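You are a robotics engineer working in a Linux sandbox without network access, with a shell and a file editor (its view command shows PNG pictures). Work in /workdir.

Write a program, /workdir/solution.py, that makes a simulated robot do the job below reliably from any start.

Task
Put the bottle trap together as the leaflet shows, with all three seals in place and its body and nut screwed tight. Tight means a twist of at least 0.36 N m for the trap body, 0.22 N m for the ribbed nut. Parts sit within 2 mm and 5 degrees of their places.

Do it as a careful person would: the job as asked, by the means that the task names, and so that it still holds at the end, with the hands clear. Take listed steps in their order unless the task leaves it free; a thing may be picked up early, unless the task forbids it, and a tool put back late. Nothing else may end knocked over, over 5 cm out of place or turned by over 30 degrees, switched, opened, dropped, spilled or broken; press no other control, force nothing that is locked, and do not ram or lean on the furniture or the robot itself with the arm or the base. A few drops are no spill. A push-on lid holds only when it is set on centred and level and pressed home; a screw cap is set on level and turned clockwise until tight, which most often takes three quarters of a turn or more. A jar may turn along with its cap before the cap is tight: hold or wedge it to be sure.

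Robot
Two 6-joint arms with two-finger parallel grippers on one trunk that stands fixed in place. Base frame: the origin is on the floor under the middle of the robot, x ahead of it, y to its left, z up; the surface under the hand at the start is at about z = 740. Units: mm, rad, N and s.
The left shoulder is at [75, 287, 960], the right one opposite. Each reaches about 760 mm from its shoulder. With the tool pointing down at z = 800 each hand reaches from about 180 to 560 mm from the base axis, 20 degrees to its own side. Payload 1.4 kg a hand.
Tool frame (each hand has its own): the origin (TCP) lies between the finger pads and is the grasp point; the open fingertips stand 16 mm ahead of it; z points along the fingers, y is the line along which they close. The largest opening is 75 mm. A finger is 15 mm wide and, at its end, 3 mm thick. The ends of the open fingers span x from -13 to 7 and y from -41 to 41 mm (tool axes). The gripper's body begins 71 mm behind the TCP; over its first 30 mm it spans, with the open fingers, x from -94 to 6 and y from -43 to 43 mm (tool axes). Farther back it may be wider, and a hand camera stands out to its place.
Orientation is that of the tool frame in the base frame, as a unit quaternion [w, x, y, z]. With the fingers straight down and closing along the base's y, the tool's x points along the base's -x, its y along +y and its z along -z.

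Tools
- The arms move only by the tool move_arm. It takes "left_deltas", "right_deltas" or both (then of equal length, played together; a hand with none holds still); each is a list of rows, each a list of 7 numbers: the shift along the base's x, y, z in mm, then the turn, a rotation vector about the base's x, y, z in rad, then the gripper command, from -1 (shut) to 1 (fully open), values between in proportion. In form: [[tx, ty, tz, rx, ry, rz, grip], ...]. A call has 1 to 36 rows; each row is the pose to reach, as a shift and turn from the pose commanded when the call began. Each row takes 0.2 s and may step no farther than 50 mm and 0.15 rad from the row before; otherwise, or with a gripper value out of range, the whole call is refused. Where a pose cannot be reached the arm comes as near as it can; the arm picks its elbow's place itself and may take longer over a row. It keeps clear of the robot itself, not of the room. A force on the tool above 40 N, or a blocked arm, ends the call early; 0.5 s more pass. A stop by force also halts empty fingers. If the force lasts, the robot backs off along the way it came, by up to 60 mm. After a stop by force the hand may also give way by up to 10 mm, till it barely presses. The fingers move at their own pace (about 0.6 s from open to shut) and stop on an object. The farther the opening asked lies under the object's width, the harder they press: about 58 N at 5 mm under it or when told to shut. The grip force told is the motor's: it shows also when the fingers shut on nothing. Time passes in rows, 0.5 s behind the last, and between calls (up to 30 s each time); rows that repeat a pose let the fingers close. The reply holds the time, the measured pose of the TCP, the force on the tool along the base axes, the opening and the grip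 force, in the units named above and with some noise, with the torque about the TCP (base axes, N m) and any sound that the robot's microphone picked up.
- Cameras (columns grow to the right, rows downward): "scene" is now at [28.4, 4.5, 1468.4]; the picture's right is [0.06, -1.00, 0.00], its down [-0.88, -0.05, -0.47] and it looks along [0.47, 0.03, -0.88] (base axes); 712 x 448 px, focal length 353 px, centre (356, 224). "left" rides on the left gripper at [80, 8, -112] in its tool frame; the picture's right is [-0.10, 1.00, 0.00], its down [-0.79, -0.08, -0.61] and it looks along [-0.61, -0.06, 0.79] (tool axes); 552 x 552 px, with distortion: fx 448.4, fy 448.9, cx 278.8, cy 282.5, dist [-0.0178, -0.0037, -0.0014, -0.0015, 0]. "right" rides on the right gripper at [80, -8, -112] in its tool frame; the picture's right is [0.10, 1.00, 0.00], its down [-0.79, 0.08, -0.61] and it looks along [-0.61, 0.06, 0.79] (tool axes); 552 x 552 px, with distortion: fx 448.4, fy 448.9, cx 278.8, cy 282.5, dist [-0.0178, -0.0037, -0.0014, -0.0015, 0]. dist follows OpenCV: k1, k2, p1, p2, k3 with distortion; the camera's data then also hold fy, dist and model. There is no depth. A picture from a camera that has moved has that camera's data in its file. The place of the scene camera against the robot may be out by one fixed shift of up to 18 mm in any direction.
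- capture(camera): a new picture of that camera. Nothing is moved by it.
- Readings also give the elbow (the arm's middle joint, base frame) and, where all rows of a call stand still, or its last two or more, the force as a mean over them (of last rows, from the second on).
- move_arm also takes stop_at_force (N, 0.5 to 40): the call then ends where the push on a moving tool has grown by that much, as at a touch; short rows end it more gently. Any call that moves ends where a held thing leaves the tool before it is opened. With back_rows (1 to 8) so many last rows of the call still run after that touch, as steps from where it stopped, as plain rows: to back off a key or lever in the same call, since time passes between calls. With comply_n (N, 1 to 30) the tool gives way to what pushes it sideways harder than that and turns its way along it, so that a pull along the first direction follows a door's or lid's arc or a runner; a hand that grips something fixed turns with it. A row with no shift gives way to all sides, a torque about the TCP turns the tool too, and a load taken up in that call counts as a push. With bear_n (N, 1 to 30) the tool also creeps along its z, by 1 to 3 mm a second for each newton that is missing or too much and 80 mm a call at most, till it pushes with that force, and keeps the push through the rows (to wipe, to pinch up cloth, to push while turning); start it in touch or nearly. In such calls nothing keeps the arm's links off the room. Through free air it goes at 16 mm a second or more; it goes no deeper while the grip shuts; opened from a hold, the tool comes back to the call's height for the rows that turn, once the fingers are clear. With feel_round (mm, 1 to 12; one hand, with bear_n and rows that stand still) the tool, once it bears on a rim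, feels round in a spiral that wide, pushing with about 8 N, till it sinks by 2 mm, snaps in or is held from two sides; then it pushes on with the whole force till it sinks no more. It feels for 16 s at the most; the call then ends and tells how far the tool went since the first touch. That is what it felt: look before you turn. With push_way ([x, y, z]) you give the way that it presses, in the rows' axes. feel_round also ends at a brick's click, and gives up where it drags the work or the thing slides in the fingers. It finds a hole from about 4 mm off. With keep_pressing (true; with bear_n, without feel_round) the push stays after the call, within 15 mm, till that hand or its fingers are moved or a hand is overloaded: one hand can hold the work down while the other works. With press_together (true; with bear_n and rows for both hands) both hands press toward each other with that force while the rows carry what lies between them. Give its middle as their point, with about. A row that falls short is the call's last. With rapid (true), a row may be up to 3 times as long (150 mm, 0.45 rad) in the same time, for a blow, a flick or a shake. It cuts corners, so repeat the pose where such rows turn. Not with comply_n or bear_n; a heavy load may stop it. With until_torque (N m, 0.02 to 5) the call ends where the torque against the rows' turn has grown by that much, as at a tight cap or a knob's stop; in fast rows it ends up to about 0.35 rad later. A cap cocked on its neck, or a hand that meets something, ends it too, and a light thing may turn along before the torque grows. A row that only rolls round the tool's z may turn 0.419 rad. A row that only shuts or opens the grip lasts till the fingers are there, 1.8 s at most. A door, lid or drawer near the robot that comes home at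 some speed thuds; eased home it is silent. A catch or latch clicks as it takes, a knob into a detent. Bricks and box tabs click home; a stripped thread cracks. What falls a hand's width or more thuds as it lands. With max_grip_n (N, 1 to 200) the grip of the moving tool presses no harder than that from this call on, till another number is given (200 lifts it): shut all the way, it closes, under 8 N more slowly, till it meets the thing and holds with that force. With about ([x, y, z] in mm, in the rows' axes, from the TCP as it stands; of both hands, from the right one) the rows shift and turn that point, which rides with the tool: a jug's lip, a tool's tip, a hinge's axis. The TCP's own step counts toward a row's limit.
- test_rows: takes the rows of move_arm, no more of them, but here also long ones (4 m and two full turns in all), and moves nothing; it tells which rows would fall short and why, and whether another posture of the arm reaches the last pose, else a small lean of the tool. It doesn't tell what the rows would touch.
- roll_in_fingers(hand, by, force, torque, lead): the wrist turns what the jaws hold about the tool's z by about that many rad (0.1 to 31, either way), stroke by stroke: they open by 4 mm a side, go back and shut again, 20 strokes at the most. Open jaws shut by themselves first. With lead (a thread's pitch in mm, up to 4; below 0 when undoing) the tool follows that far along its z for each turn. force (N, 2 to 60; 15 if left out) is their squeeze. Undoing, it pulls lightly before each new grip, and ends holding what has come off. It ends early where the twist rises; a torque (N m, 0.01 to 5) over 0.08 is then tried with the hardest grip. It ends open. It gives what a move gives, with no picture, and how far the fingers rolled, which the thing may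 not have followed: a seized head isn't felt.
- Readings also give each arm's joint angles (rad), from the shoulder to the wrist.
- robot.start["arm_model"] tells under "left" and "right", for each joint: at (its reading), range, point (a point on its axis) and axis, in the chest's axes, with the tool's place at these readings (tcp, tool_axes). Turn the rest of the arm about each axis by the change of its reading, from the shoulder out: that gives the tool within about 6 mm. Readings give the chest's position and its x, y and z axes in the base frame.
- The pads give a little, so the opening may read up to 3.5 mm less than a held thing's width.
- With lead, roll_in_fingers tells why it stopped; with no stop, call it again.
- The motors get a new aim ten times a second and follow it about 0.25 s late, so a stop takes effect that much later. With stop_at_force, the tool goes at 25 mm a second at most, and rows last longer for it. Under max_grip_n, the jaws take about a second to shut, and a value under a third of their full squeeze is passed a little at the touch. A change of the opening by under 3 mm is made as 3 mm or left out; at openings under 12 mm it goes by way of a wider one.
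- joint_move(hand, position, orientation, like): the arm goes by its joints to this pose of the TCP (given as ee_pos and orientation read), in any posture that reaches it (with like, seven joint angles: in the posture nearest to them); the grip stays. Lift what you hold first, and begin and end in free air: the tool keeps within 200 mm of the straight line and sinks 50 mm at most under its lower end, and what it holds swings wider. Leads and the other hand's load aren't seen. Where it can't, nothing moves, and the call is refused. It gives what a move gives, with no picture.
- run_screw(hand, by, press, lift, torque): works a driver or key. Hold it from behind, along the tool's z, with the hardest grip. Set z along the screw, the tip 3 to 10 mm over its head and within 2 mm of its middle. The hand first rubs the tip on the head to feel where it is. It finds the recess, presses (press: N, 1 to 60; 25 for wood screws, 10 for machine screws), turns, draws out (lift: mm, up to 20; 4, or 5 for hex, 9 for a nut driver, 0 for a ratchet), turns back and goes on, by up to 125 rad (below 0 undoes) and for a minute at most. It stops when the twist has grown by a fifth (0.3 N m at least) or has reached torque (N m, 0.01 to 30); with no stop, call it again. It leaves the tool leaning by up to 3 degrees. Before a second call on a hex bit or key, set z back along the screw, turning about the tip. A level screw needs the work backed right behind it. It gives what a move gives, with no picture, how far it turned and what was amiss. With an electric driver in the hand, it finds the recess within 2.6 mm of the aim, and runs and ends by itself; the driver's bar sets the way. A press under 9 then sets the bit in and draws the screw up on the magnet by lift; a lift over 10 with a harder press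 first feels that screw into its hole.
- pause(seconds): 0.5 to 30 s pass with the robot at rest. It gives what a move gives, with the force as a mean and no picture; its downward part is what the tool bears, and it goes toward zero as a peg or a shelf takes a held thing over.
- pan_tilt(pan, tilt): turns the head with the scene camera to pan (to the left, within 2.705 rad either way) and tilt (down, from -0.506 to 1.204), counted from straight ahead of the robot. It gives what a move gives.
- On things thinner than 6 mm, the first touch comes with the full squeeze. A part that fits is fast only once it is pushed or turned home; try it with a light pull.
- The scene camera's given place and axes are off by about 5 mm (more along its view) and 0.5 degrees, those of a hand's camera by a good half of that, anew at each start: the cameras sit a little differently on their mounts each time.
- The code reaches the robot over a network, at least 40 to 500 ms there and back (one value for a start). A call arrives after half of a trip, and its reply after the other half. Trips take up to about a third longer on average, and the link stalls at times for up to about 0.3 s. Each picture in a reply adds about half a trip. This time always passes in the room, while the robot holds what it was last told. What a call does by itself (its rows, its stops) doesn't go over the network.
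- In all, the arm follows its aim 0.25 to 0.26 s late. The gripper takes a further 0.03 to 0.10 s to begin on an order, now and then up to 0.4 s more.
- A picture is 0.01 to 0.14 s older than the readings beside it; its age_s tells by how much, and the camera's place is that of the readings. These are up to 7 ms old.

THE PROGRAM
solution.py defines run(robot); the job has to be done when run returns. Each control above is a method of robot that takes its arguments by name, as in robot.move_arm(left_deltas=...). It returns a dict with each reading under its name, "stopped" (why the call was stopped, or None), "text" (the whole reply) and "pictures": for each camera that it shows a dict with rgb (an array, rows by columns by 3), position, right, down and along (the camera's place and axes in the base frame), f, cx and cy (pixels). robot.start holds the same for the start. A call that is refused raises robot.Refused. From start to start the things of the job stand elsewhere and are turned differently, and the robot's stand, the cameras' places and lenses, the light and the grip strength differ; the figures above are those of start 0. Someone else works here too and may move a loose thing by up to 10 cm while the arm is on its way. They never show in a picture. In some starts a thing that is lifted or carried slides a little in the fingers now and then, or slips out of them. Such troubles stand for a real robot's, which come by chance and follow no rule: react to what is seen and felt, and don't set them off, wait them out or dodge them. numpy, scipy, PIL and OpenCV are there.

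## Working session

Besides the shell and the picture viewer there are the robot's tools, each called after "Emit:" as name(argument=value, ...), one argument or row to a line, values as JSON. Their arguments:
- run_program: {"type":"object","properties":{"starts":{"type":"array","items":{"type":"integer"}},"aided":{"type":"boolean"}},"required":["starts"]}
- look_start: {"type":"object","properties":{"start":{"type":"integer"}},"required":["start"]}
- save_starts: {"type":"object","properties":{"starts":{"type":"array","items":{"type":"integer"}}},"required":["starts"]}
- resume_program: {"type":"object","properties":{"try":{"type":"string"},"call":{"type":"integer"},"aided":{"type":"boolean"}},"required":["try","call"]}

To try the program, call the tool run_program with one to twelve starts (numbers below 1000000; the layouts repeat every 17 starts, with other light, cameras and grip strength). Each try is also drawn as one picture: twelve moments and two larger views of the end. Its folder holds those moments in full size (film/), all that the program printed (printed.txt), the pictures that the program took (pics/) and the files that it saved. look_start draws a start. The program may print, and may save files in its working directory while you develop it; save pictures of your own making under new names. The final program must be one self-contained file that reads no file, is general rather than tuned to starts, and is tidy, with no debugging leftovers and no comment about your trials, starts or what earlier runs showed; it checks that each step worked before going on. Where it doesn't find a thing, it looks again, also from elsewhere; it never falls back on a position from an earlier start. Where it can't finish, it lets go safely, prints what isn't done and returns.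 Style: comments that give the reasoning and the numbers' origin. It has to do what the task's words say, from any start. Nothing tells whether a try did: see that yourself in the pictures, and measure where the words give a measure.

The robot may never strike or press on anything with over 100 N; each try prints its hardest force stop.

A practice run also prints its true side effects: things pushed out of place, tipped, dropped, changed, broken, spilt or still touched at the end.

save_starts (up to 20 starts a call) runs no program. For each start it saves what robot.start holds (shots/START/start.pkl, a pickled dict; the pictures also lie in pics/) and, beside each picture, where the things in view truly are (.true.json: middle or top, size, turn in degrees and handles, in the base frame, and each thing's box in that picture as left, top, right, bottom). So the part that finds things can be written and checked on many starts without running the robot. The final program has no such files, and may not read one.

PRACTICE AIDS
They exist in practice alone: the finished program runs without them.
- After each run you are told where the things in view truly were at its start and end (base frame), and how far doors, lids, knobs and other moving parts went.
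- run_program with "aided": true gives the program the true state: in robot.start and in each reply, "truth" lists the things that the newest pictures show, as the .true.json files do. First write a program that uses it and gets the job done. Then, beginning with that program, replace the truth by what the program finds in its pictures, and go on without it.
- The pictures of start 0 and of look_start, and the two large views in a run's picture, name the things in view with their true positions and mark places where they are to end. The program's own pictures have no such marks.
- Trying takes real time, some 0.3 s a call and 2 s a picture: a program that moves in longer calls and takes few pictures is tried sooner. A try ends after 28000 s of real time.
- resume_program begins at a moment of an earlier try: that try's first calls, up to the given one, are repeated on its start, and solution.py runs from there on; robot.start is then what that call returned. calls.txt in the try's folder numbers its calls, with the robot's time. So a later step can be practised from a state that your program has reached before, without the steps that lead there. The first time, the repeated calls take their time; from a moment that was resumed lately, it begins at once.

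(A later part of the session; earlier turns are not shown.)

Emit:
run_program(
  starts=[216,217,218,219,220,221,222,223],
)

```text
start 216: the program ran to its end; ended at 679 s after 390 calls; force stops 0; side effects: none; picture: runs/068_start216/film.png
truly, at the start (base frame, mm): trap cup middle [539.0, 19.0, 777.0], turned 159.0 degrees; cup seal middle [387.0, 121.0, 761.0], turned -82.0 degrees; dip tube middle [553.0, 124.0, 798.0], turned 149.0 degrees; cone washer middle [419.0, -97.0, 763.0], turned -82.0 degrees; inlet pipe middle [371.0, -262.0, 791.0], turned -132.0 degrees; flat washer middle [433.0, -186.0, 761.0], turned -82.0 degrees; trap body middle [389.0, 242.0, 776.0], turned -178.0 degrees; ribbed nut middle [338.0, -115.0, 759.0], turned -141.0 degrees; trap parts board middle [454.0, 14.0, 752.0], turned -82.0 degrees
truly, at the end (base frame, mm): trap cup middle [380.0, -36.0, 777.0], turned 47.0 degrees; cup seal middle [380.0, -37.0, 794.0], turned -155.0 degrees; inlet pipe middle [380.0, -36.0, 906.0], turned -152.0 degrees; flat washer middle [380.0, -36.0, 944.0], turned -139.0 degrees; trap body middle [377.0, -49.0, 836.0], turned -100.0 degrees; ribbed nut middle [380.0, -36.0, 875.0], turned 9.0 degrees
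The trap is assembled and tight.

start 217: the program ran to its end; ended at 818 s after 369 calls; force stops 0; side effects: none; picture: runs/068_start217/film.png
truly, at the start (base frame, mm): trap cup middle [397.0, 102.0, 777.0], turned -68.0 degrees; cup seal middle [403.0, 213.0, 761.0], turned -92.0 degrees; dip tube middle [543.0, 111.0, 798.0], turned 164.0 degrees; cone washer middle [396.0, -7.0, 763.0], turned -92.0 degrees; inlet pipe middle [576.0, -29.0, 791.0], turned 153.0 degrees; flat washer middle [393.0, -97.0, 761.0], turned -92.0 degrees; trap body middle [564.0, 287.0, 776.0], turned -40.0 degrees; ribbed nut middle [496.0, 46.0, 759.0], turned 169.0 degrees; trap parts board middle [450.0, 96.0, 752.0], turned -92.0 degrees
truly, at the end (base frame, mm): trap cup middle [457.0, 66.0, 777.0], turned -69.0 degrees; cup seal middle [456.0, 67.0, 794.0], turned 81.0 degrees; cone washer middle [457.0, 66.0, 877.0], turned -92.0 degrees; inlet pipe middle [457.0, 66.0, 906.0], turned 166.0 degrees; flat washer middle [457.0, 67.0, 944.0], turned -40.0 degrees; trap body middle [464.0, 55.0, 836.0], turned -58.0 degrees; ribbed nut middle [457.0, 66.0, 875.0], turned 177.0 degrees; trap parts board middle [450.0, 96.0, 752.0], turned -92.0 degrees
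The trap is assembled and tight.

start 218: the program ran to its end; ended at 831 s after 433 calls; force stops 0; side effects: none; picture: runs/068_start218/film.png
truly, at the start (base frame, mm): trap cup middle [301.0, -126.0, 774.0], turned 145.0 degrees; cup seal middle [386.0, 103.0, 761.0], turned -87.0 degrees; dip tube middle [363.0, -33.0, 798.0], turned -173.0 degrees; cone washer middle [398.0, -117.0, 763.0], turned -87.0 degrees; inlet pipe middle [473.0, -186.0, 791.0], turned 53.0 degrees; flat washer middle [403.0, -207.0, 761.0], turned -87.0 degrees; trap body middle [466.0, 90.0, 776.0], turned 87.0 degrees; ribbed nut middle [578.0, -43.0, 759.0], turned 107.0 degrees; trap parts board middle [442.0, -9.0, 752.0], turned -87.0 degrees
truly, at the end (base frame, mm): trap cup middle [390.0, 43.0, 777.0], turned -52.0 degrees; cup seal middle [391.0, 44.0, 794.0], turned -170.0 degrees; inlet pipe middle [390.0, 44.0, 906.0], turned 106.0 degrees; flat washer middle [389.0, 44.0, 944.0], turned -107.0 degrees; trap body middle [394.0, 31.0, 836.0], turned -73.0 degrees; ribbed nut middle [390.0, 43.0, 875.0], turned 149.0 degrees; trap parts board middle [442.0, -9.0, 752.0], turned -87.0 degrees
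The trap is assembled and tight.

start 219: the program ran to its end; ended at 843 s after 442 calls; force stops 0; side effects: none; picture: runs/068_start219/film.png
truly, at the start (base frame, mm): trap cup middle [470.0, 127.0, 773.0], turned 26.0 degrees; cup seal middle [270.0, 102.0, 761.0], turned -83.0 degrees; dip tube middle [219.0, -170.0, 798.0], turned 56.0 degrees; cone washer middle [297.0, -116.0, 763.0], turned -83.0 degrees; inlet pipe middle [231.0, -11.0, 791.0], turned 176.0 degrees; flat washer middle [307.0, -206.0, 761.0], turned -83.0 degrees; trap body middle [358.0, 136.0, 776.0], turned 11.0 degrees; ribbed nut middle [394.0, -17.0, 759.0], turned 131.0 degrees; trap parts board middle [334.0, -6.0, 752.0], turned -83.0 degrees; trap leaflet middle [672.0, -4.0, 873.0], turned -104.0 degrees
truly, at the end (base frame, mm): trap cup middle [359.0, 22.0, 777.0], turned -77.0 degrees; cup seal middle [359.0, 23.0, 794.0], turned 121.0 degrees; inlet pipe middle [358.0, 22.0, 906.0], turned -152.0 degrees; flat washer middle [359.0, 22.0, 944.0], turned -131.0 degrees; trap body middle [360.0, 9.0, 836.0], turned -85.0 degrees; ribbed nut middle [359.0, 22.0, 875.0], turned 163.0 degrees; trap parts board middle [334.0, -6.0, 752.0], turned -83.0 degrees
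The trap is assembled and tight.

start 220: the program ran to its end; ended at 700 s after 404 calls; force stops 0; side effects: none; picture: runs/068_start220/film.png
truly, at the start (base frame, mm): trap cup middle [474.0, 20.0, 777.0], turned 103.0 degrees; cup seal middle [295.0, 118.0, 761.0], turned -91.0 degrees; dip tube middle [360.0, -88.0, 798.0], turned -110.0 degrees; cone washer middle [293.0, -102.0, 763.0], turned -91.0 degrees; inlet pipe middle [235.0, -35.0, 791.0], turned -116.0 degrees; flat washer middle [292.0, -192.0, 761.0], turned -91.0 degrees; trap body middle [390.0, 253.0, 776.0], turned -122.0 degrees; ribbed nut middle [201.0, -241.0, 758.0], turned 129.0 degrees; trap parts board middle [344.0, 2.0, 752.0], turned -91.0 degrees; trap leaflet middle [654.0, 122.0, 873.0], turned -85.0 degrees
truly, at the end (base frame, mm): trap cup middle [361.0, -6.0, 777.0], turned 151.0 degrees; cup seal middle [361.0, -6.0, 794.0], turned -76.0 degrees; cone washer middle [362.0, -7.0, 877.0], turned 59.0 degrees; inlet pipe middle [362.0, -8.0, 906.0], turned -178.0 degrees; flat washer middle [362.0, -8.0, 944.0], turned -144.0 degrees; trap body middle [373.0, -12.0, 836.0], turned -24.0 degrees; ribbed nut middle [361.0, -6.0, 875.0], turned -116.0 degrees; trap parts board middle [344.0, 2.0, 752.0], turned -91.0 degrees
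The trap is assembled and tight.

start 221: the program ran to its end; ended at 779 s after 440 calls; force stops 0; side effects: none; picture: runs/068_start221/film.png
truly, at the start (base frame, mm): trap cup middle [447.0, -210.0, 777.0], turned -107.0 degrees; cup seal middle [374.0, 176.0, 761.0], turned -85.0 degrees; dip tube middle [522.0, 172.0, 798.0], turned 132.0 degrees; cone washer middle [394.0, -44.0, 763.0], turned -85.0 degrees; inlet pipe middle [275.0, -123.0, 760.0], turned -79.0 degrees; flat washer middle [403.0, -133.0, 761.0], turned -85.0 degrees; trap body middle [364.0, 268.0, 776.0], turned 84.0 degrees; ribbed nut middle [590.0, -41.0, 757.0], turned -166.0 degrees; trap parts board middle [434.0, 66.0, 752.0], turned -85.0 degrees
truly, at the end (base frame, mm): trap cup middle [438.0, 17.0, 777.0], turned -20.0 degrees; cup seal middle [437.0, 17.0, 794.0], turned 7.0 degrees; cone washer middle [439.0, 17.0, 877.0], turned 154.0 degrees; inlet pipe middle [438.0, 17.0, 906.0], turned 42.0 degrees; flat washer middle [438.0, 17.0, 944.0], turned -59.0 degrees; trap body middle [440.0, 30.0, 836.0], turned 81.0 degrees; ribbed nut middle [438.0, 17.0, 875.0], turned 97.0 degrees; trap parts board middle [434.0, 66.0, 752.0], turned -85.0 degrees
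The trap is assembled and tight.

start 222: the program ran to its end; ended at 681 s after 381 calls; force stops 1, the hardest at 40 N; side effects: none; picture: runs/068_start222/film.png
truly, at the start (base frame, mm): trap cup middle [474.0, -28.0, 777.0], turned -57.0 degrees; cup seal middle [283.0, 85.0, 761.0], turned -84.0 degrees; dip tube middle [234.0, -38.0, 798.0], turned 170.0 degrees; cone washer middle [307.0, -134.0, 763.0], turned -84.0 degrees; inlet pipe middle [436.0, -248.0, 791.0], turned -157.0 degrees; flat washer middle [317.0, -224.0, 761.0], turned -84.0 degrees; trap body middle [404.0, 124.0, 779.0], turned -63.0 degrees; ribbed nut middle [264.0, -293.0, 759.0], turned 14.0 degrees; trap parts board middle [345.0, -24.0, 752.0], turned -84.0 degrees; trap leaflet middle [673.0, -15.0, 873.0], turned -83.0 degrees
truly, at the end (base frame, mm): trap cup middle [308.0, 20.0, 777.0], turned 139.0 degrees; inlet pipe middle [307.0, 19.0, 906.0], turned -109.0 degrees; flat washer middle [307.0, 19.0, 944.0], turned -118.0 degrees; trap body middle [300.0, 10.0, 836.0], turned -129.0 degrees; ribbed nut middle [308.0, 20.0, 875.0], turned -94.0 degrees; trap parts board middle [345.0, -24.0, 752.0], turned -84.0 degrees; red tape gun middle [340.0, 694.0, 769.0], turned 10.0 degrees
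The trap is assembled and tight.

start 223: the program ran to its end; ended at 744 s after 383 calls; force stops 0; side effects: none; picture: runs/068_start223/film.png
truly, at the start (base frame, mm): trap cup middle [295.0, 143.0, 777.0], turned -113.0 degrees; cup seal middle [317.0, 254.0, 761.0], turned -96.0 degrees; dip tube middle [405.0, 174.0, 798.0], turned 169.0 degrees; cone washer middle [294.0, 35.0, 763.0], turned -96.0 degrees; inlet pipe middle [392.0, -137.0, 791.0], turned 28.0 degrees; flat washer middle [285.0, -54.0, 761.0], turned -96.0 degrees; trap body middle [491.0, 130.0, 773.0], turned -67.0 degrees; ribbed nut middle [370.0, 330.0, 759.0], turned -31.0 degrees; trap parts board middle [355.0, 135.0, 752.0], turned -96.0 degrees; trap leaflet middle [683.0, 98.0, 873.0], turned -83.0 degrees
truly, at the end (base frame, mm): trap cup middle [407.0, -19.0, 777.0], turned 148.0 degrees; cup seal middle [408.0, -20.0, 794.0], turned -154.0 degrees; cone washer middle [407.0, -20.0, 877.0], turned -17.0 degrees; inlet pipe middle [408.0, -19.0, 906.0], turned 73.0 degrees; flat washer middle [408.0, -19.0, 944.0], turned -49.0 degrees; trap body middle [395.0, -14.0, 836.0], turned 155.0 degrees; ribbed nut middle [407.0, -19.0, 875.0], turned -7.0 degrees; trap parts board middle [355.0, 135.0, 752.0], turned -96.0 degrees
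The trap is assembled and tight.
```

```bash
cd /workdir; grep -n -i "stop" runs/068_start222/calls.txt | grep -v "stop_at_force\|until" | head; head -5 runs/068_start222/calls.txt | cut -c1-300; cat src/i_job.py | sed -n 1,60p
```

```text
1 2.8 s move_arm
2 4.1 s pan_tilt
3 4.1 s capture
4 6.5 s move_arm
5 6.6 s capture


# ---------------------------------------------------------------------------------------------------------------
# The job.

# The leaflet's steps 2 to 8, after the cup has been stood up. Heights are those of the part's middle over that of
# its base: where its lower end comes to a narrow mouth, where it rests, and where it ends when screwed down.
# The twists (N m) are those asked for plus 0.2, twice what the joints' friction can add to the reading.
Step = collections.namedtuple("Step", "base mouths rest home twist")
STEPS = {
    "seal": Step("cup", [28.2], 17.4, 17.4, None),
    "body": Step("cup", [70.0], 65.3, 59.5, 0.36 + 0.2),
    "tube": Step("body", [89.5, 73.2], -11.5, -11.5, None),
    "cone": Step("body", [44.8], 41.2, 41.2, None),
    "nut": Step("body", [54.0], 45.6, 38.4, 0.22 + 0.2),
    "pipe": Step("body", [89.0], 69.7, 69.7, None),
    "washer": Step("pipe", [43.6], 38.0, 38.0, None),
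}
PITCH = 3.0
# The outlet swings round with a thread that is being started: this far out, and 13 mm over this height.
SWING, TALL = 59.0, BOARD_TOP + 50
HOLD = Grasp(-15.0, 55.5, 200, play=20)  # the cup by its ribs, against the twist


def clockwise(angles):
    return np.array([pose(rotation=turn(-Z * angle)) for angle in angles])


def height_over_cup(name):
    return 0.0 if name == "cup" else STEPS[name].home + height_over_cup(STEPS[name].base)


def lowest_held(name, tip):
    """How far down a part can be taken: to its rest, unless the fingertips come to the rim of its base before that."""
    return max(STEPS[name].rest - 1, PARTS[STEPS[name].base].half + 1.5 - tip)


class Fitter(Handler):
    def __init__(self, robot):
        super().__init__(robot)
        self.cup = self.parts["cup"]
        # Names of the parts whose threads hold, that are tight, and that have yet to be seen on their seats.
        self.caught, self.tight, self.unchecked = set(), set(), set()
        self.shaken = False

    def base(self, part):
        return self.parts[STEPS[part.name].base]

    def placing(self, part):
        """The part's pose in the axes of its base."""
        return inv(self.base(part).pose()) @ part.pose()

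    def undone(self):
        return [name for name, step in STEPS.items() if self.parts[name].parent is not self.parts[step.base]
                or name in self.unchecked or step.twist and name not in self.tight]

    def loose(self):
        """Names of the parts that lie on the assembly with nothing screwed on over them."""
        names = itertools.takewhile(lambda name: name not in self.caught, reversed(STEPS))
        return {name for name in names if self.parts[name].root() is self.cup}
```

```bash
cd /workdir; grep -n "def " src/i_job.py; grep -n "centred" src/*.py
```

```text
25:def clockwise(angles):
29:def height_over_cup(name):
33:def lowest_held(name, tip):
39:    def __init__(self, robot):
46:    def base(self, part):
49:    def placing(self, part):
53:    def undone(self):
57:    def loose(self):
62:    def handle(self, part):
67:    def pin(self, frame, reference, T, shifts, tilt):
74:    def arc(self, hand, part, T, tool):
80:    def due(self):
86:    def turn_worth(self, site):
94:    def fetch_worth(self, site):
109:    def upright(self):
113:    def inside(self):
117:    def teeters(self):
121:    def stand_up(self):
150:    def stands(self):
161:    def watch(self, hand, target, then=(), eye=None):
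169:    def look_twice(self, hand, *things):
175:    def aimed_over(self, hand, height):
179:    def lower_end(self, part):
186:    def align(self, hand, height):
213:    def lower(self, hand, height):
219:    def rock(self, hand, height, radius, degrees):
228:    def wiggle(self, hand, mouth):
237:    def lowest(self, hand):
242:    def insert(self, hand):
258:    def put_on(self, part):
273:    def leave(self, hand):
298:    def deposit(self, part):
302:    def look_on(self, part, distance=210):
310:    def seated(self, hand, part):
335:    def check_seat(self, hand, part):
347:    def stroke(self, part):
383:    def start_thread(self, part):
404:    def check_thread(self, hand, stood):
430:    def present(self, hand):
453:    def roll_path(self, hand, T, axis, way):
458:    def regrip(self, hand, part):
467:    def wind(self, hand, part):
487:    def tighten(self, part):
514:    def take_stock(self):
528:    def find_on_base(self, part):
554:    def grey_inside(self, picture):
566:    def audit(self):
577:    def recover(self, lost):
597:    def make_room(self):
605:    def put_aside(self, part):
618:    def advance(self):
642:    def put_down(self):
654:    def start_afresh(self):
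671:    def let_go(self):
681:    def attempt(self, action):
694:    def finish(self):
702:    def work(self):
src/a_head.py:4:than the fits have play, so each part is centred by what both hand cameras see, and is then seen to lie on its seat.
src/i_job.py:187:        """Hold the part over its base at this height, centred to 0.8 mm: the closest fits have about that play.
src/i_job.py:204:            centred = self.lower_end(part)[0] < allowed and T[2, 2] > np.cos(1.5 * DEG)
src/i_job.py:205:            if seen[part] and centred and T[2, 3] < height + 2:
src/i_job.py:211:        raise Stuck("the %s could not be centred" % part.name)
```

View /workdir/runs/068_start220/film.png

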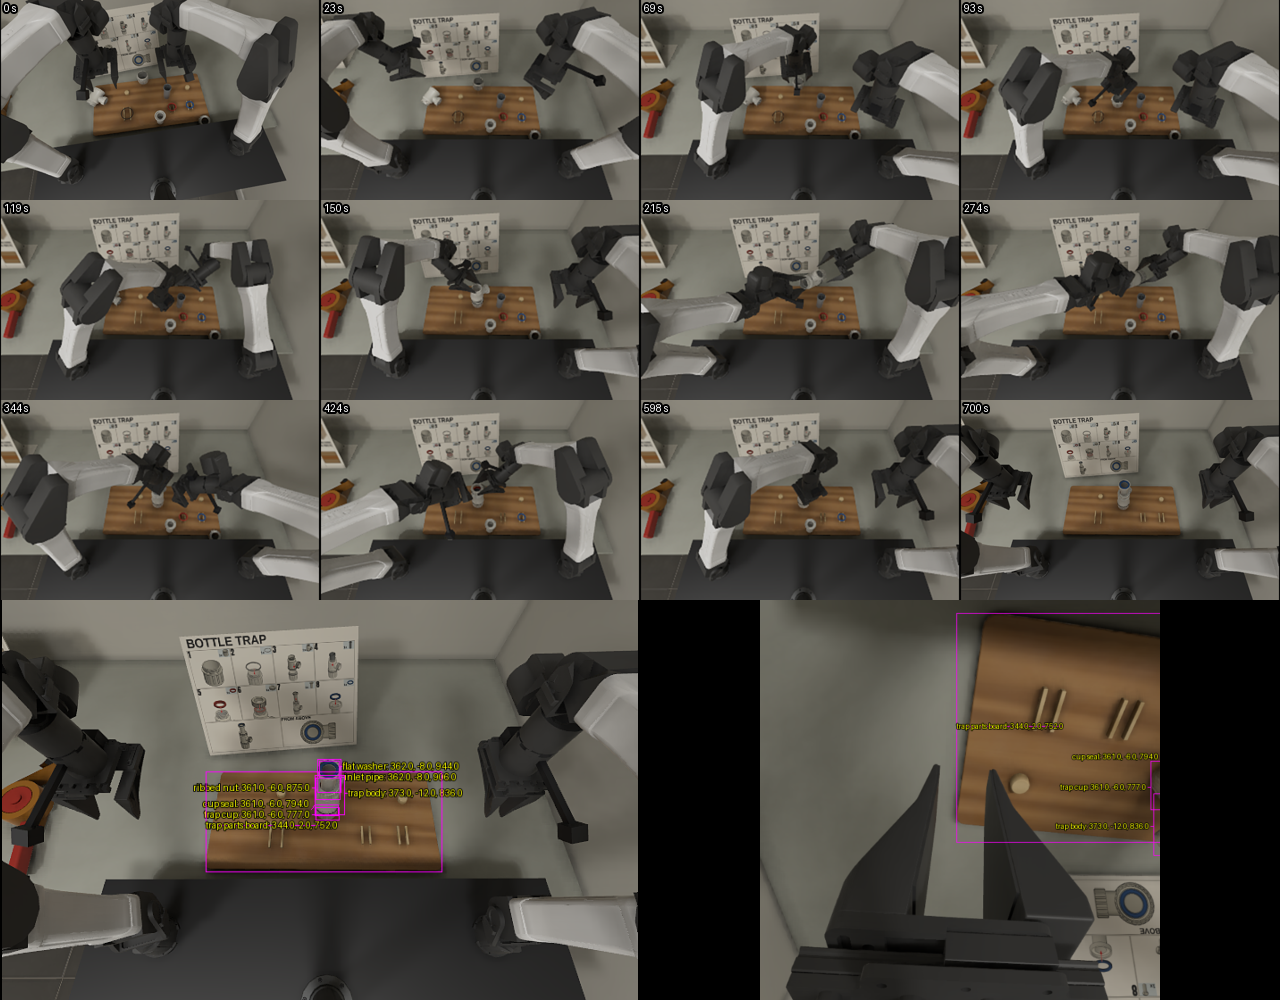

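```bash
cd /workdir; grep -n "PARTS" -A45 src/b_shapes.py | sed -n 1,80p; sed -n 175,346p src/i_job.py
```

```text
214:PARTS = {
215-    "cup": Part("plain", Lathe([(0, -27), (25.9, -27), (27.7, -23.5), (28.4, 10.9), (30, 10.9), (30, 15.4),
216-                                (26.65, 15.4), (26.65, 26.5), (23.65, 26.5), (23.65, -24), (0, -24)])),
217-    "seal": Part("black", Lathe(ring_outline(28.35, 1.7, 1.7))),
218-    "body": Part("plain",
219-                 Lathe([(27.4, -41), (30, -41), (30, -32), (28.6, -28), (27.45, 21.2), (22.2, 29), (22.2, 41),
220-                        (19.5, 41), (19.5, 24.7), (16.15, 24.7), (16.15, 22.2), (24.8, 20), (24.8, -34), (27.4, -34)],
221-                       dull=[9]),
222-                 Lathe([(17.1, 22), (17.1, 39.2), (20.15, 39.2), (20.15, 55.6), (14.5, 55.6), (14.5, 22)],
223-                       pose([0, 0, -3], turn(Y * np.pi / 2)), dull=[0, 5])),
224-    "tube": Part("plain", Lathe([(13.15, -48.45), (15.85, -48.45), (15.85, 37.4), (18.7, 37.4), (18.7, 48.45),
225-                                 (16.9, 48.45), (16.9, 39.8), (13.15, 39.8)])),
226-    "cone": Part("red", Lathe([(16.5, -3.8), (18.5, -3.8), (22, 0.8), (22, 3.7), (16.5, 3.7)])),
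227-    "nut": Part("plain", Lathe([(23.8, -9.1), (26.3, -9.1), (26.2, 9.3), (16.9, 9.3), (16.9, 7.2), (23.8, 7.2)])),
228-    "pipe": Part("plain", Lathe([(13.3, -41.35), (15.9, -41.35), (15.9, 31.3), (24, 31.3), (24, 41.35), (21.7, 41.35),
229-                                 (21.7, 35.35), (13.3, 35.35)])),
230-    "washer": Part("blue", Lathe(ring_outline(17.1, 3.3, 2.25))),
231-}
232-BOARD, LEAFLET = Board(), Leaflet()
    def aimed_over(self, hand, height):
        """The tool's pose that has its part on the axis of that part's base, at this height."""
        return self.aimed(hand, self.base(hand.load).pose() @ pose(height * Z))

    def lower_end(self, part):
        """How far the part's lower end is off the axis of its base, and the standard deviation of that."""
        T, spread = self.world.expect(part, self.base(part))
        end = pose(-part.shape.half * Z)
        rate = adjoint(inv(end))[:2]
        return np.hypot(*(T @ end)[:2, 3]), np.sqrt(np.linalg.eigvalsh(rate @ spread @ rate.T)[-1])

    def align(self, hand, height):
        """Hold the part over its base at this height, centred to 0.8 mm: the closest fits have about that play.
        If the arm's scatter will not allow that, a little more has to do."""
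        part, base, other = hand.load, self.base(hand.load), self.other(hand)
        for tries, allowed in enumerate((0.8, 0.8, 0.8, 1.0, 1.2, 1.4, 1.6)):
            self.jolt(base, 1, 1)
            self.jolt(part, 1, 1.5)
            seen = self.look_twice(hand, base, part)
            if not any(seen[member] for member in self.family(base)):
                raise self.lose(base)
            self.log("end", part.name, *self.lower_end(part))
            # The hand's own camera may not see the end of a long part, and one view alone errs by up to 5 mm.
            if self.lower_end(part)[1] > 0.75 and self.placing(part)[2, 3] < height + 8:
                self.watch(hand, base.top(), [self.aimed_over(hand, self.lowest(hand))], other.eye)
                self.look(other.name, base, part)
                self.log("second", part.name, *self.lower_end(part), (other.eye.pose() - base.pose())[:3, 3])
            T = self.placing(part)
            self.log("align", part.name, T[:3, 3], (T @ [0, 0, -part.shape.half, 1])[:2], T[:2, 2] / DEG)
            centred = self.lower_end(part)[0] < allowed and T[2, 2] > np.cos(1.5 * DEG)
            if seen[part] and centred and T[2, 3] < height + 2:
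                return
            if tries and T[2, 2] < np.cos(6 * DEG):  # it does not follow the hand
                break
            if seen[part]:
                self.settle(hand, self.aimed_over(hand, height), 0.6)
        raise Stuck("the %s could not be centred" % part.name)

    def lower(self, hand, height):
        """Take the part down to this height. Tells whether it got there; on a rim the soft arm just lags behind."""
        self.glide(hand, self.aimed_over(hand, height), speed=30, free=False)
        self.log("lower", hand.load.name, height, self.placing(hand.load)[:3, 3], hand.force)
        return self.placing(hand.load)[2, 3] < height + 4

    def rock(self, hand, height, radius, degrees):
        """Aimed 4 mm under this height, the part's end goes three times round a circle, leaning outward."""
        part, a = hand.load, np.arange(1, 25) * np.pi / 4
        ways = np.c_[np.cos(a), np.sin(a), 0 * a] * np.minimum(np.minimum(a, 2 * (a[-1] - a)) / 4, 1)[:, None]
        end = self.base(part).pose() @ pose((height - 4 - part.shape.half) * Z)
        poses = [end @ pose(radius * way, turn(degrees * DEG * np.cross(Z, way))) @ pose(part.shape.half * Z)
                 for way in ways]
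        self.drive({hand: hand.solve(np.array([self.aimed(hand, T) for T in poses]))})

    def wiggle(self, hand, mouth):
        """Feel for the mouth on whose rim the part stands, and tell whether it went in."""
        part = hand.load
        self.rock(hand, mouth, 2, 3)
        self.jolt(self.base(part), 2, 1)
        self.look_twice(hand, self.base(part), part)
        self.log("wiggle", part.name, mouth, self.placing(part)[:3, 3])
        return self.placing(part)[2, 3] < mouth - 2

    def lowest(self, hand):
        """How far down the part can be taken, as it sits in the fingers."""
        corners = np.array([(x, y * hand.opening / 2, 16) for x in (-7, 7) for y in (-1, 1)])
        return lowest_held(hand.load.name, moved(inv(hand.load.pose()) @ hand.pose(), corners)[:, 2].min())

    def insert(self, hand):
        """Bring the part through each mouth and as far down as the fingers can go."""
        name, mouths = hand.load.name, STEPS[hand.load.name].mouths
        if self.lowest(hand) > mouths[0]:  # a ring that has to fall all the way
            return self.align(hand, self.lowest(hand) + 0.5)
        for mouth in mouths:
            for _ in range(3):
                self.align(hand, mouth + 4.5)
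                if self.lower(hand, max(mouth - 8, self.lowest(hand))) or self.wiggle(hand, mouth):
                    break
                self.glide(hand, self.aimed_over(hand, mouth + 4.5), speed=30)
            else:
                raise Stuck("the %s does not go in" % name)
        if self.placing(hand.load)[2, 3] > self.lowest(hand) + 4 and not self.lower(hand, self.lowest(hand)):
            raise Stuck("the %s does not go down" % name)

    def put_on(self, part):
        base, low = self.base(part), lowest_held(part.name, GRASPS[part.name][0].tip) + 2
        rise = STEPS[part.name].mouths[0] + 20 - low
        hand = self.holder(part) or self.fetch(part, raised(base.pose(), low), rise)
        T = self.carry(hand, raised(base.pose(), low), rise)
        self.watch(hand, base.top(), [T, T @ STANDOFF])
        try:
            self.insert(hand)
        except Stuck:
            if hand.holds():
                self.glide(hand, raised(hand.pose(), max(low + rise - self.placing(part)[2, 3], 5)), speed=30)
            raise
        self.leave(hand)
        self.check_seat(hand, part)

    def leave(self, hand):
        """Let go of the part on its base and draw back. A ring can stay wedged on the finger that was in it, and is
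        then put back and pried off against its base."""
        part, base = hand.load, self.base(hand.load)
        on_finger = pose(8 * np.sign(part.local[1, 3]) * Y) @ part.local
        self.unclasp(hand, hand.width + 16)
        for _ in range(3):
            self.deposit(part)
            self.glide(hand, hand.pose() @ STANDOFF)
            if not GRASPS[part.name][0].wall:
                return
            fit = match(self.picture(hand.name), part.shape, inv(hand.eye.local) @ on_finger, spread_of(1, 3))
            self.log("clings", part.name, fit.quality)
            if fit.quality < 0.5:
                return
            hand.load = part
            part.reset(hand, hand.eye.local @ fit.pose, spread_of(1, 2))
            self.unchecked.discard(part.name)
            self.jolt(base, 5, 0)  # it may have been dragged along
            with contextlib.suppress(Stuck):  # it may drop off sooner
                self.insert(hand)
                self.rock(hand, self.lowest(hand) - 2, 0, 6)
            hand.load = None
        self.deposit(part)

    def deposit(self, part):
        part.hang(self.base(part), 0)
        self.unchecked.add(part.name)

    def look_on(self, part, distance=210):
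        """Bring both cameras to the part. Returns the nearer hand, which looks at it from 40 degrees off its axis."""
        target = part.top()
        hand = max(self.hands, key=lambda hand: hand.side * target[1])
        self.travel(hand, self.viewpoints(hand, target, (distance, distance + 50), Z - 0.8 * X))
        self.watch(hand, target)
        return hand

    def seated(self, hand, part):
        """Whether the part is seen on its seat; it may be anywhere between there and where it was left."""
        base, T, rest = self.base(part), self.placing(part), STEPS[part.name].rest
        spread = spread_of((1.5, 1.5, 1.5 + abs(T[2, 3] - rest) / 2), (4, 4, 5))
        part.reset(base, between(T, coaxial(T, pose(rest * Z)), 0.7), spread)
        part.hang(GROUND, 0)
        self.unchecked.discard(part.name)
        self.jolt(base, 1.5, 2)
        # The tube vanishes in the body, so there only a clear sight of its flange above the rim speaks against it.
        hidden = part.name == "tube"
        seen = self.look_twice(hand, base) if hidden else self.look_twice(hand, base, part)
        T = self.placing(part)
        self.log("seat", part.name, seen[part], T[:3, 3] - rest * Z, T[:2, 2] / DEG)
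        if not any(seen[member] for member in self.family(base)):
            if not seen[part]:
                self.deposit(part)
            raise self.lose(base)
        if hidden:
            return seen[part] < 0.55 or T[2, 3] < rest + 13
        if not seen[part]:
            raise self.lose(part)
        # The last part has to be within the task's measure as it lies; the threads will press the other rings home.
        shift, degrees = (2, 4) if part.name == "washer" else (3, 6)
        return np.linalg.norm(T[:3, 3] - rest * Z) < shift and T[2, 2] > np.cos(degrees * DEG)

    def check_seat(self, hand, part):
        """A part that is not on its seat will be picked up again, unless it is a ring that two strokes bring home."""
        strokes = 2 * (GRASPS[part.name][0].wall > 0)
        while not self.seated(hand, part):
            # A washer that overhangs the rim only rocks under the fingertips.
            if not strokes or np.hypot(*self.placing(part)[:2, 3]) > (10 if part.name == "seal" else 4):
                raise Stuck("the %s is not on its seat" % part.name)
            hand, strokes = self.stroke(part), strokes - 1
        seat = coaxial(self.placing(part), pose(STEPS[part.name].rest * Z))
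        part.reset(self.base(part), seat, spread_of((0.4, 0.4, 0.5), (0.7, 0.7, 3)))
        self.unchecked.clear()  # what lies under it is in place too
```

```bash
cd /workdir; cat dev/devlib.py | head -80; ls runs/065_start189; grep -h TRUTH runs/065_start189/log.txt | tail -2; grep -v -E "^[0-9]+ [0-9.]+ s (move_arm|capture|pan_tilt|pause|joint_move)$" runs/068_start222/calls.txt | head
```

```text
# ---- development only
import pickle,time,os,traceback
np.set_printoptions(precision=1,suppress=True,linewidth=200)
NAMES={'trap cup':'cup','cup seal':'seal','trap body':'body','dip tube':'tube','cone washer':'cone','ribbed nut':'nut','inlet pipe':'pipe','flat washer':'washer','trap parts board':'board'}
SS=np.array([1,1,1,DEG,DEG,DEG])
def LOG(*a):
    with open('log.txt','a') as f: print(*[round(float(x),2) if isinstance(x,(float,np.floating)) else x for x in a],file=f)
class Recorder:
    def __init__(s,robot,limit=900,keep=True):
        s.r=robot; s.start=robot.start; s.n=0; s.limit=limit; s.truth={}; s.t=0; s.t0=time.time(); s.keep=keep; s.Refused=robot.Refused
        s.note('start',{},robot.start)
    def note(s,name,kw,r):
        s.t=r.get('time_s',s.t)
        for t in r.get('truth',[]):
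            if t['name'] in NAMES: s.truth[NAMES[t['name']]]=dict(t,n=s.n)
        if s.keep:
            with open('replies.pkl','ab') as f: pickle.dump((name,kw,dict(r)),f)
        ex=[l for l in r.get('text','').split('\n') if l and not l.startswith(('left_','right_','chest','head','time_s','left joints','right joints'))]
        if ex and name not in('capture','start'): LOG('   TEXT',s.n,ex)
    def __getattr__(s,name):
        if name.startswith('__') or name=='r': raise AttributeError(name)
        def call(**kw):
            s.n+=1
            if s.n>s.limit: raise SystemExit('too many calls')
            r=getattr(s.r,name)(**kw); s.note(name,kw,r); return r
        return call
def say(rig,*a): LOG('[%d %.0f/%.0f]'%(rig.robot.n,rig.robot.t,time.time()-rig.robot.t0),*a)
Rig.log=say
def truepose(n,t):
    if n=='board': return pose(t['centre'][:2]+[750],turn(Z*t['yaw']*DEG))
    R=turn(Z*t['yaw']*DEG)@turn(X*t['tilt']*DEG)
    return pose(t['centre']-13.5*R[:,0]*(n=='body'),R)
def priors(rig):
    tr=rig.robot.truth
    D=rig.board.pose()@inv(truepose('board',tr['board']))
    for n,p in rig.parts.items():
        if n in tr:
            T=D@truepose(n,tr[n]); p.reset(GROUND,T,level_spread(T,4,1 if n=='body' else .5,3 if n=='body' else .3,3)); p.found=True
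def tru(rig,*names):
    say(rig,'TRUTH',*['%s %s tilt %s yaw %s @%d;'%(n,t['centre'],t['tilt'],t['yaw'],t['n']) for n in names for t in [rig.robot.truth[n]]])
_mask=Rig.mask
def _keep(self,picture):
    _mask(self,picture); self.last_picture=picture
Rig.mask=_keep
_look=Rig.look
def _looked(self,camera,*things,**kw):
    r=_look(self,camera,*things,**kw); P=self.last_picture
    im=np.clip(P.rgb*(150/max(np.percentile(P.rgb,90),1)),0,255).astype(np.uint8); im=cv2.resize(im,None,fx=2,fy=2)
    view=inv(P.eye.pose())
    for t in [self.board,*self.parts.values()]:
        if t.known:
            for u,v in Outline(P,t.shape,view@t.pose(),self.blockers(view,t)).pixels:
                cv2.circle(im,(int(round(2*u+.5)),int(round(2*v+.5))),1,(0,255,0) if r.get(t) else (255,0,255),-1)
    cv2.imwrite('o%03d.jpg'%self.robot.n,im[:,:,::-1],[1,85])
    with open('looks.pkl','ab') as f: pickle.dump(dict(n=self.robot.n,camera=camera,f=P.f,centre=P.centre,rgb=P.rgb.astype(np.float16),free=np.packbits(P.free),poses={k:view@t.pose() for k,t in self.parts.items() if t.known},quality={t.name:q for t,q in r.items()}),f)
    return r
Rig.look=_looked
def frames(rig):
    d={'ground':GROUND,'board':rig.board,'leaflet':rig.leaflet,**rig.parts}
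    for h in rig.hands: d.update({h.name:h,h.name+'_base':h.base})
    d.update({k+'_eye':e for k,e in rig.eyes.items()})
    return d
def checkpoint(rig):
    F=frames(rig); name={id(v):k for k,v in F.items()}
    def pack(o): return {k:('@',name[id(v)]) if id(v) in name else v for k,v in vars(o).items() if id(v) in name or v is None or isinstance(v,(set,np.ndarray,float,int,bool,np.floating,np.bool_))}
    st={k:pack(o) for k,o in F.items()}; st['rig']=pack(rig)
    pickle.dump((st,rig.world.cov,rig.robot.n,rig.robot.truth),open('cp%03d.pkl'%rig.robot.n,'wb')); say(rig,'CHECKPOINT')
def restore(cls,robot,folder,call,limit=900):
    st,cov,n,truth=pickle.load(open('/workdir/runs/%s/cp%03d.pkl'%(folder,call),'rb'))
    k=folder.split('start')[1]; first=pickle.load(open('/workdir/runs/%s/start.pkl'%folder,'rb'))
    rec=Recorder(robot,limit); rec.start=first; rec.n=n; rec.truth=truth
    pickle.dump(first,open('start.pkl','wb'))
    rig=cls(rec); F=frames(rig); F['rig']=rig
    for k,d in st.items():
        for a,v in d.items(): setattr(F[k],a,F[v[1]] if isinstance(v,tuple) else v)
    rig.world.cov=cov
    for h in rig.hands: h.tool=None
    return rig
def fresh(cls,robot,limit=900):
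calls.txt
cp011.pkl
cp028.pkl
cp055.pkl
cp087.pkl
cp100.pkl
cp145.pkl
cp154.pkl
cp189.pkl
cp200.pkl
cp204.pkl
cp228.pkl
cp252.pkl
cp265.pkl
cp304.pkl
cp313.pkl
cp349.pkl
cp360.pkl
cp369.pkl
cp402.pkl
cp403.pkl
film
film.png
log.txt
looks.pkl
o030.jpg
o032.jpg
o037.jpg
o039.jpg
o041.jpg
o042.jpg
o045.jpg
o046.jpg
o048.jpg
o049.jpg
o054.jpg
o055.jpg
o058.jpg
o061.jpg
o065.jpg
o067.jpg
o069.jpg
o070.jpg
o076.jpg
o077.jpg
o080.jpg
o081.jpg
o086.jpg
o087.jpg
o090.jpg
o092.jpg
o104.jpg
o106.jpg
o114.jpg
o115.jpg
o123.jpg
o124.jpg
o132.jpg
o133.jpg
o144.jpg
o145.jpg
o148.jpg
o154.jpg
o156.jpg
o158.jpg
o162.jpg
o164.jpg
o166.jpg
o167.jpg
o171.jpg
o172.jpg
o174.jpg
o175.jpg
o181.jpg
o182.jpg
o188.jpg
o189.jpg
o192.jpg
o194.jpg
o198.jpg
o206.jpg
o208.jpg
o213.jpg
o215.jpg
o217.jpg
o218.jpg
o220.jpg
o221.jpg
o227.jpg
o228.jpg
o230.jpg
o232.jpg
o236.jpg
o239.jpg
o241.jpg
o242.jpg
o245.jpg
o246.jpg
o251.jpg
o252.jpg
o254.jpg
o256.jpg
o269.jpg
o271.jpg
o279.jpg
o280.jpg
o288.jpg
o289.jpg
o303.jpg
o304.jpg
o307.jpg
o313.jpg
o316.jpg
o318.jpg
o322.jpg
o324.jpg
o326.jpg
o327.jpg
o330.jpg
o331.jpg
o336.jpg
o337.jpg
o341.jpg
o342.jpg
o348.jpg
o349.jpg
o352.jpg
o354.jpg
o358.jpg
o366.jpg
o367.jpg
o372.jpg
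o374.jpg
o381.jpg
o383.jpg
o385.jpg
o386.jpg
o388.jpg
o389.jpg
o395.jpg
o396.jpg
o401.jpg
o402.jpg
pics
printed.txt
replies.pkl
solution.py
start.pkl
[402 932/2034] TRUTH cup [405, -19, 777] t0 @402; seal [406, -19, 794] t0 @402; tube [405, -20, 825] t0 @402; cone [406, -19, 877] t0 @402; pipe [406, -19, 906] t0 @402; washer [406, -19, 944] t0 @402; body [398, -30, 836] t0 @402; nut [405, -19, 875] t0 @402;
[403 939/2039] TRUTH cup [405, -19, 777] t0 @403; seal [406, -19, 794] t0 @403; tube [405, -20, 825] t0 @403; cone [406, -19, 877] t0 @403; pipe [406, -19, 906] t0 @403; washer [406, -19, 944] t0 @403; body [398, -30, 836] t0 @403; nut [405, -19, 875] t0 @403;
```

```bash
cd /workdir; cat > /tmp/off.py <<'E'
import glob,re,collections,numpy as np
rows=[]
for f in sorted(glob.glob('runs/0[4-6]*/log.txt')):
    L=[l for l in open(f) if 'TRUTH' in l and 'washer' in l and '944' in l]
    if not L: continue
    d={m[0]:(np.array([int(x) for x in m[1].split(',')]),int(m[2])) for m in re.findall(r'(\w+) \[([-\d, ]+)\] t(\d+)',L[-1])}
    if not all(k in d for k in('cup','nut','pipe','washer')) or d['pipe'][0][2]!=906: continue
    rows.append((f[5:17],d['pipe'][0][:2]-d['nut'][0][:2],d['washer'][0][:2]-d['pipe'][0][:2],d['nut'][0][:2]-d['cup'][0][:2],d['pipe'][1],d['washer'][1]))
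print(len(rows))
for k,n in((1,'pipe-nut'),(2,'washer-pipe'),(3,'nut-cup')):
    v=np.array([r[k] for r in rows]); print(n,collections.Counter(tuple(sorted(np.abs(x))) for x in v.tolist()),'rms true %.2f'%np.sqrt(max((v**2).sum(1).mean()-2/6,0)))
print(collections.Counter((r[4],r[5]) for r in rows))
print([r for r in rows if np.abs(r[1]).max()>1 or np.abs(r[2]).max()>1])
E
python /tmp/off.py; ls runs/068_start220/pics | tail -12; ls runs/068_start222/pics | wc -l; grep -c . runs/068_start222/calls.txt; awk '{print $4}' runs/068_start222/calls.txt | sort | uniq -c; awk 'NF>4' runs/068_start222/calls.txt | head
```

```text
72
pipe-nut Counter({(np.int64(0), np.int64(0)): 35, (np.int64(0), np.int64(1)): 28, (np.int64(1), np.int64(1)): 9}) rms true 0.55
washer-pipe Counter({(np.int64(0), np.int64(1)): 33, (np.int64(0), np.int64(0)): 30, (np.int64(1), np.int64(1)): 9}) rms true 0.61
nut-cup Counter({(np.int64(0), np.int64(0)): 70, (np.int64(0), np.int64(1)): 2}) rms true 0.00
Counter({(0, 0): 72})
[]
437_right.json
437_right.png
443_left.json
443_left.png
444_right.json
444_right.png
448_right.json
448_right.png
449_left.json
449_left.png
450_right.json
450_right.png
268
381
    131 capture
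    249 move_arm
      1 pan_tilt
```

View /workdir/runs/068_start222/film.png

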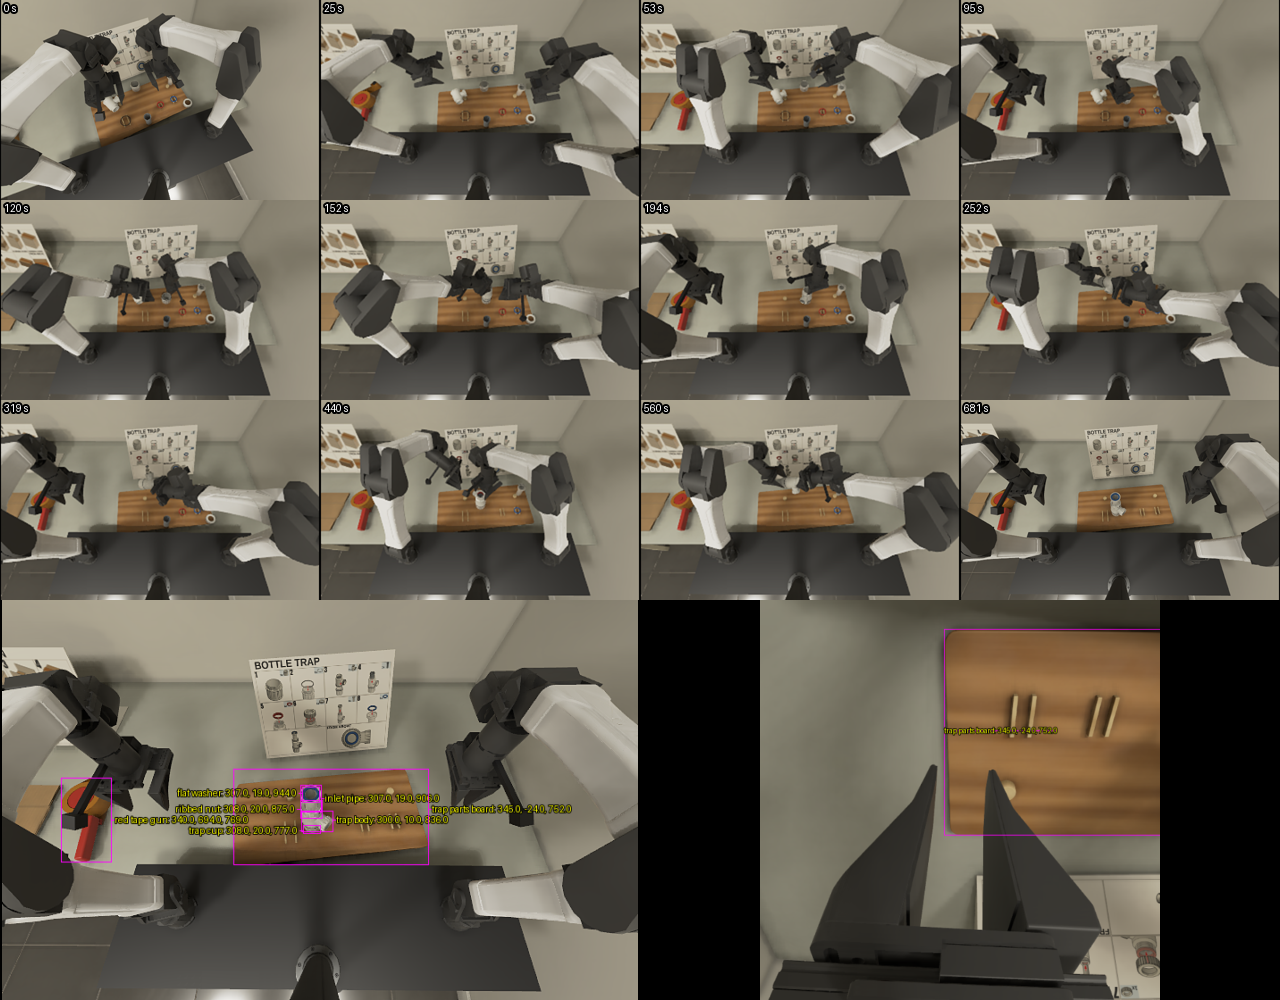

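```bash
cd /workdir; cat runs/068_start220/pics/450_right.json; echo; grep -n "class Picture" -A45 src/c_vision.py; grep -n "^def match" -A30 src/c_vision.py; grep -n "stopped" src/*.py
```

```text
{"position": [289.2, -117.6, 1091.6], "right": [-0.8504, 0.5106, -0.127], "down": [0.1666, 0.4902, 0.8556], "along": [0.4991, 0.7065, -0.5019], "f": 448.4, "cx": 278.8, "cy": 282.5, "fy": 448.9, "dist": [-0.0178, -0.0037, -0.0014, -0.0015, 0], "model": "radial", "age_s": 0.107}
4:class Picture:
5-    """A picture without lens distortion, with the layers in which each paint stands out."""
6-    BINS = 8  # edge directions per half turn
7-
8-    def __init__(self, data):
9-        self.f, self.centre = data["f"], np.array([data["cx"], data["cy"]]) - 0.5
10-        rgb = data["rgb"].astype(np.float32)
11-        if "dist" in data:
12-            given = np.array([[self.f, 0, self.centre[0]], [0, data["fy"], self.centre[1]], [0, 0, 1]])
13-            ideal = np.array([[self.f, 0, self.centre[0]], [0, self.f, self.centre[1]], [0, 0, 1]])
14-            maps = cv2.initUndistortRectifyMap(given, np.array(data["dist"]), None, ideal, rgb.shape[1::-1],
15-                                               cv2.CV_32FC1)
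16-            rgb = cv2.remap(rgb, *maps, cv2.INTER_CUBIC, borderMode=cv2.BORDER_REPLICATE)
17-        self.rgb = np.maximum(cv2.GaussianBlur(rgb, (0, 0), 0.7), 0)
18-        self.size = np.array(rgb.shape[1::-1])
19-        self.free = np.zeros(rgb.shape[:2], np.uint8)
20-        self.free[6:-6, 6:-6] = 1
21-        self.slopes, self.maps, self.small = {}, {}, None
22-
23-    def coarse(self):
24-        """A copy at half size, in which edges are found from farther off."""
25-        if self.small is None:
26-            self.small = copy.copy(self)
27-            self.small.f, self.small.centre, self.small.size = self.f / 2, self.centre / 2 - 0.25, self.size // 2
28-            self.small.rgb = cv2.resize(self.rgb, tuple(self.small.size), interpolation=cv2.INTER_AREA)
29-            self.small.free, self.small.slopes, self.small.maps = self.free[::2, ::2], {}, {}
30-        return self.small
31-
32-    def project(self, points):
33-        return self.f * points[..., :2] / np.maximum(points[..., 2:], 1.0) + self.centre
34-
35-    def cover(self, points, margin):
36-        """Leave out what the hull of these points (camera axes) hides, and a margin in pixels round it."""
37-        points = points[points[:, 2] > 5]
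38-        if len(points) > 2:
39-            hull = cv2.convexHull(np.clip(self.project(points), -9000, 9000).round().astype(np.int32))
40-            cv2.fillConvexPoly(self.free, hull, 0)
41-            cv2.polylines(self.free, [hull], True, 0, 2 * margin)
42-
43-    def shows(self, pixels):
44-        u, v = np.moveaxis(np.clip(pixels.round(), 0, self.size - 1).astype(int), -1, 0)
45-        return self.free[v, u] > 0
46-
47-    def colours(self, pixels):
48-        u, v = np.clip(pixels, 0, self.size - 1).astype(int).T
49-        return self.rgb[v, u]
202:def match(picture, shape, prior, spread, blockers=()):
203-    """The best Fit within a prior. Where that leaves the edges several pixels of play, poses drawn from it are
204-    first tried against the edge maps, and the best ones bred, so that the fit starts at the right edges."""
205-    outline = Outline(picture, shape, prior, blockers)
206-    starts = [prior]
207-    if len(outline.pixels) >= 12:
208-        few = slice(None, None, len(outline.pixels) // 150 + 1)
209-        flow, root = outline.flow[few], np.linalg.cholesky(spread)
210-        play = np.sqrt(np.mean(np.sum((flow @ root) ** 2, axis=(1, 2))))
211-        if play > 1.5:
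212-            random = np.random.default_rng(0)
213-            draws = 1.3 * random.standard_normal((int(np.clip(12 * play ** 2, 400, 8000)), 6))
214-            for scatter in (6, 3, 1.5, 0):
215-                pixels = outline.pixels[few] + np.moveaxis(flow @ root @ draws.T, 2, 0)
216-                score = picture.support(pixels, outline.inward[few], outline.paints[few]).mean(axis=1)
217-                draws = draws[np.argsort(0.004 * np.sum(draws ** 2, axis=1) - score)[:40]]
218-                if scatter:
219-                    children = np.repeat(draws, 20, axis=0)
220-                    children += min(0.7, scatter / play) * random.standard_normal(children.shape)
221-                    draws = np.vstack([draws, children])
222-            chosen = [np.zeros(6)]
223-            for draw in draws:
224-                apart = [np.sqrt(np.mean((outline.rate @ root @ (draw - other)) ** 2)) for other in chosen]
225-                if min(apart) > 2 and len(chosen) < 4:
226-                    chosen.append(draw)
227-            starts = [prior @ nudge(root @ draw) for draw in chosen]
228-    fits = [Fit(picture, shape, start, prior, spread, blockers) for start in starts]
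229-    most = max(fit.count for fit in fits) + 1
230-    return max(fits, key=lambda fit: fit.quality * np.sqrt(fit.count / most) - 0.003 * fit.surprise)
231-
232-
src/f_rig.py:104:        """Send rows of joint aims ({hand: rows}) as tool poses. Returns why it stopped early, if it did."""
src/f_rig.py:118:            stopped = "an arm fell short" if "out of reach" in self.reply["text"] else self.reply["stopped"]
src/f_rig.py:120:                hand.aim = hand.q if stopped else aims[hand][part[-1]] if hand in aims else hand.aim
src/f_rig.py:123:            if stopped:
src/f_rig.py:124:                return stopped
src/f_rig.py:136:        stopped = self.drive(aims)
src/f_rig.py:137:        if stopped:
src/f_rig.py:138:            raise Stuck(stopped)
```

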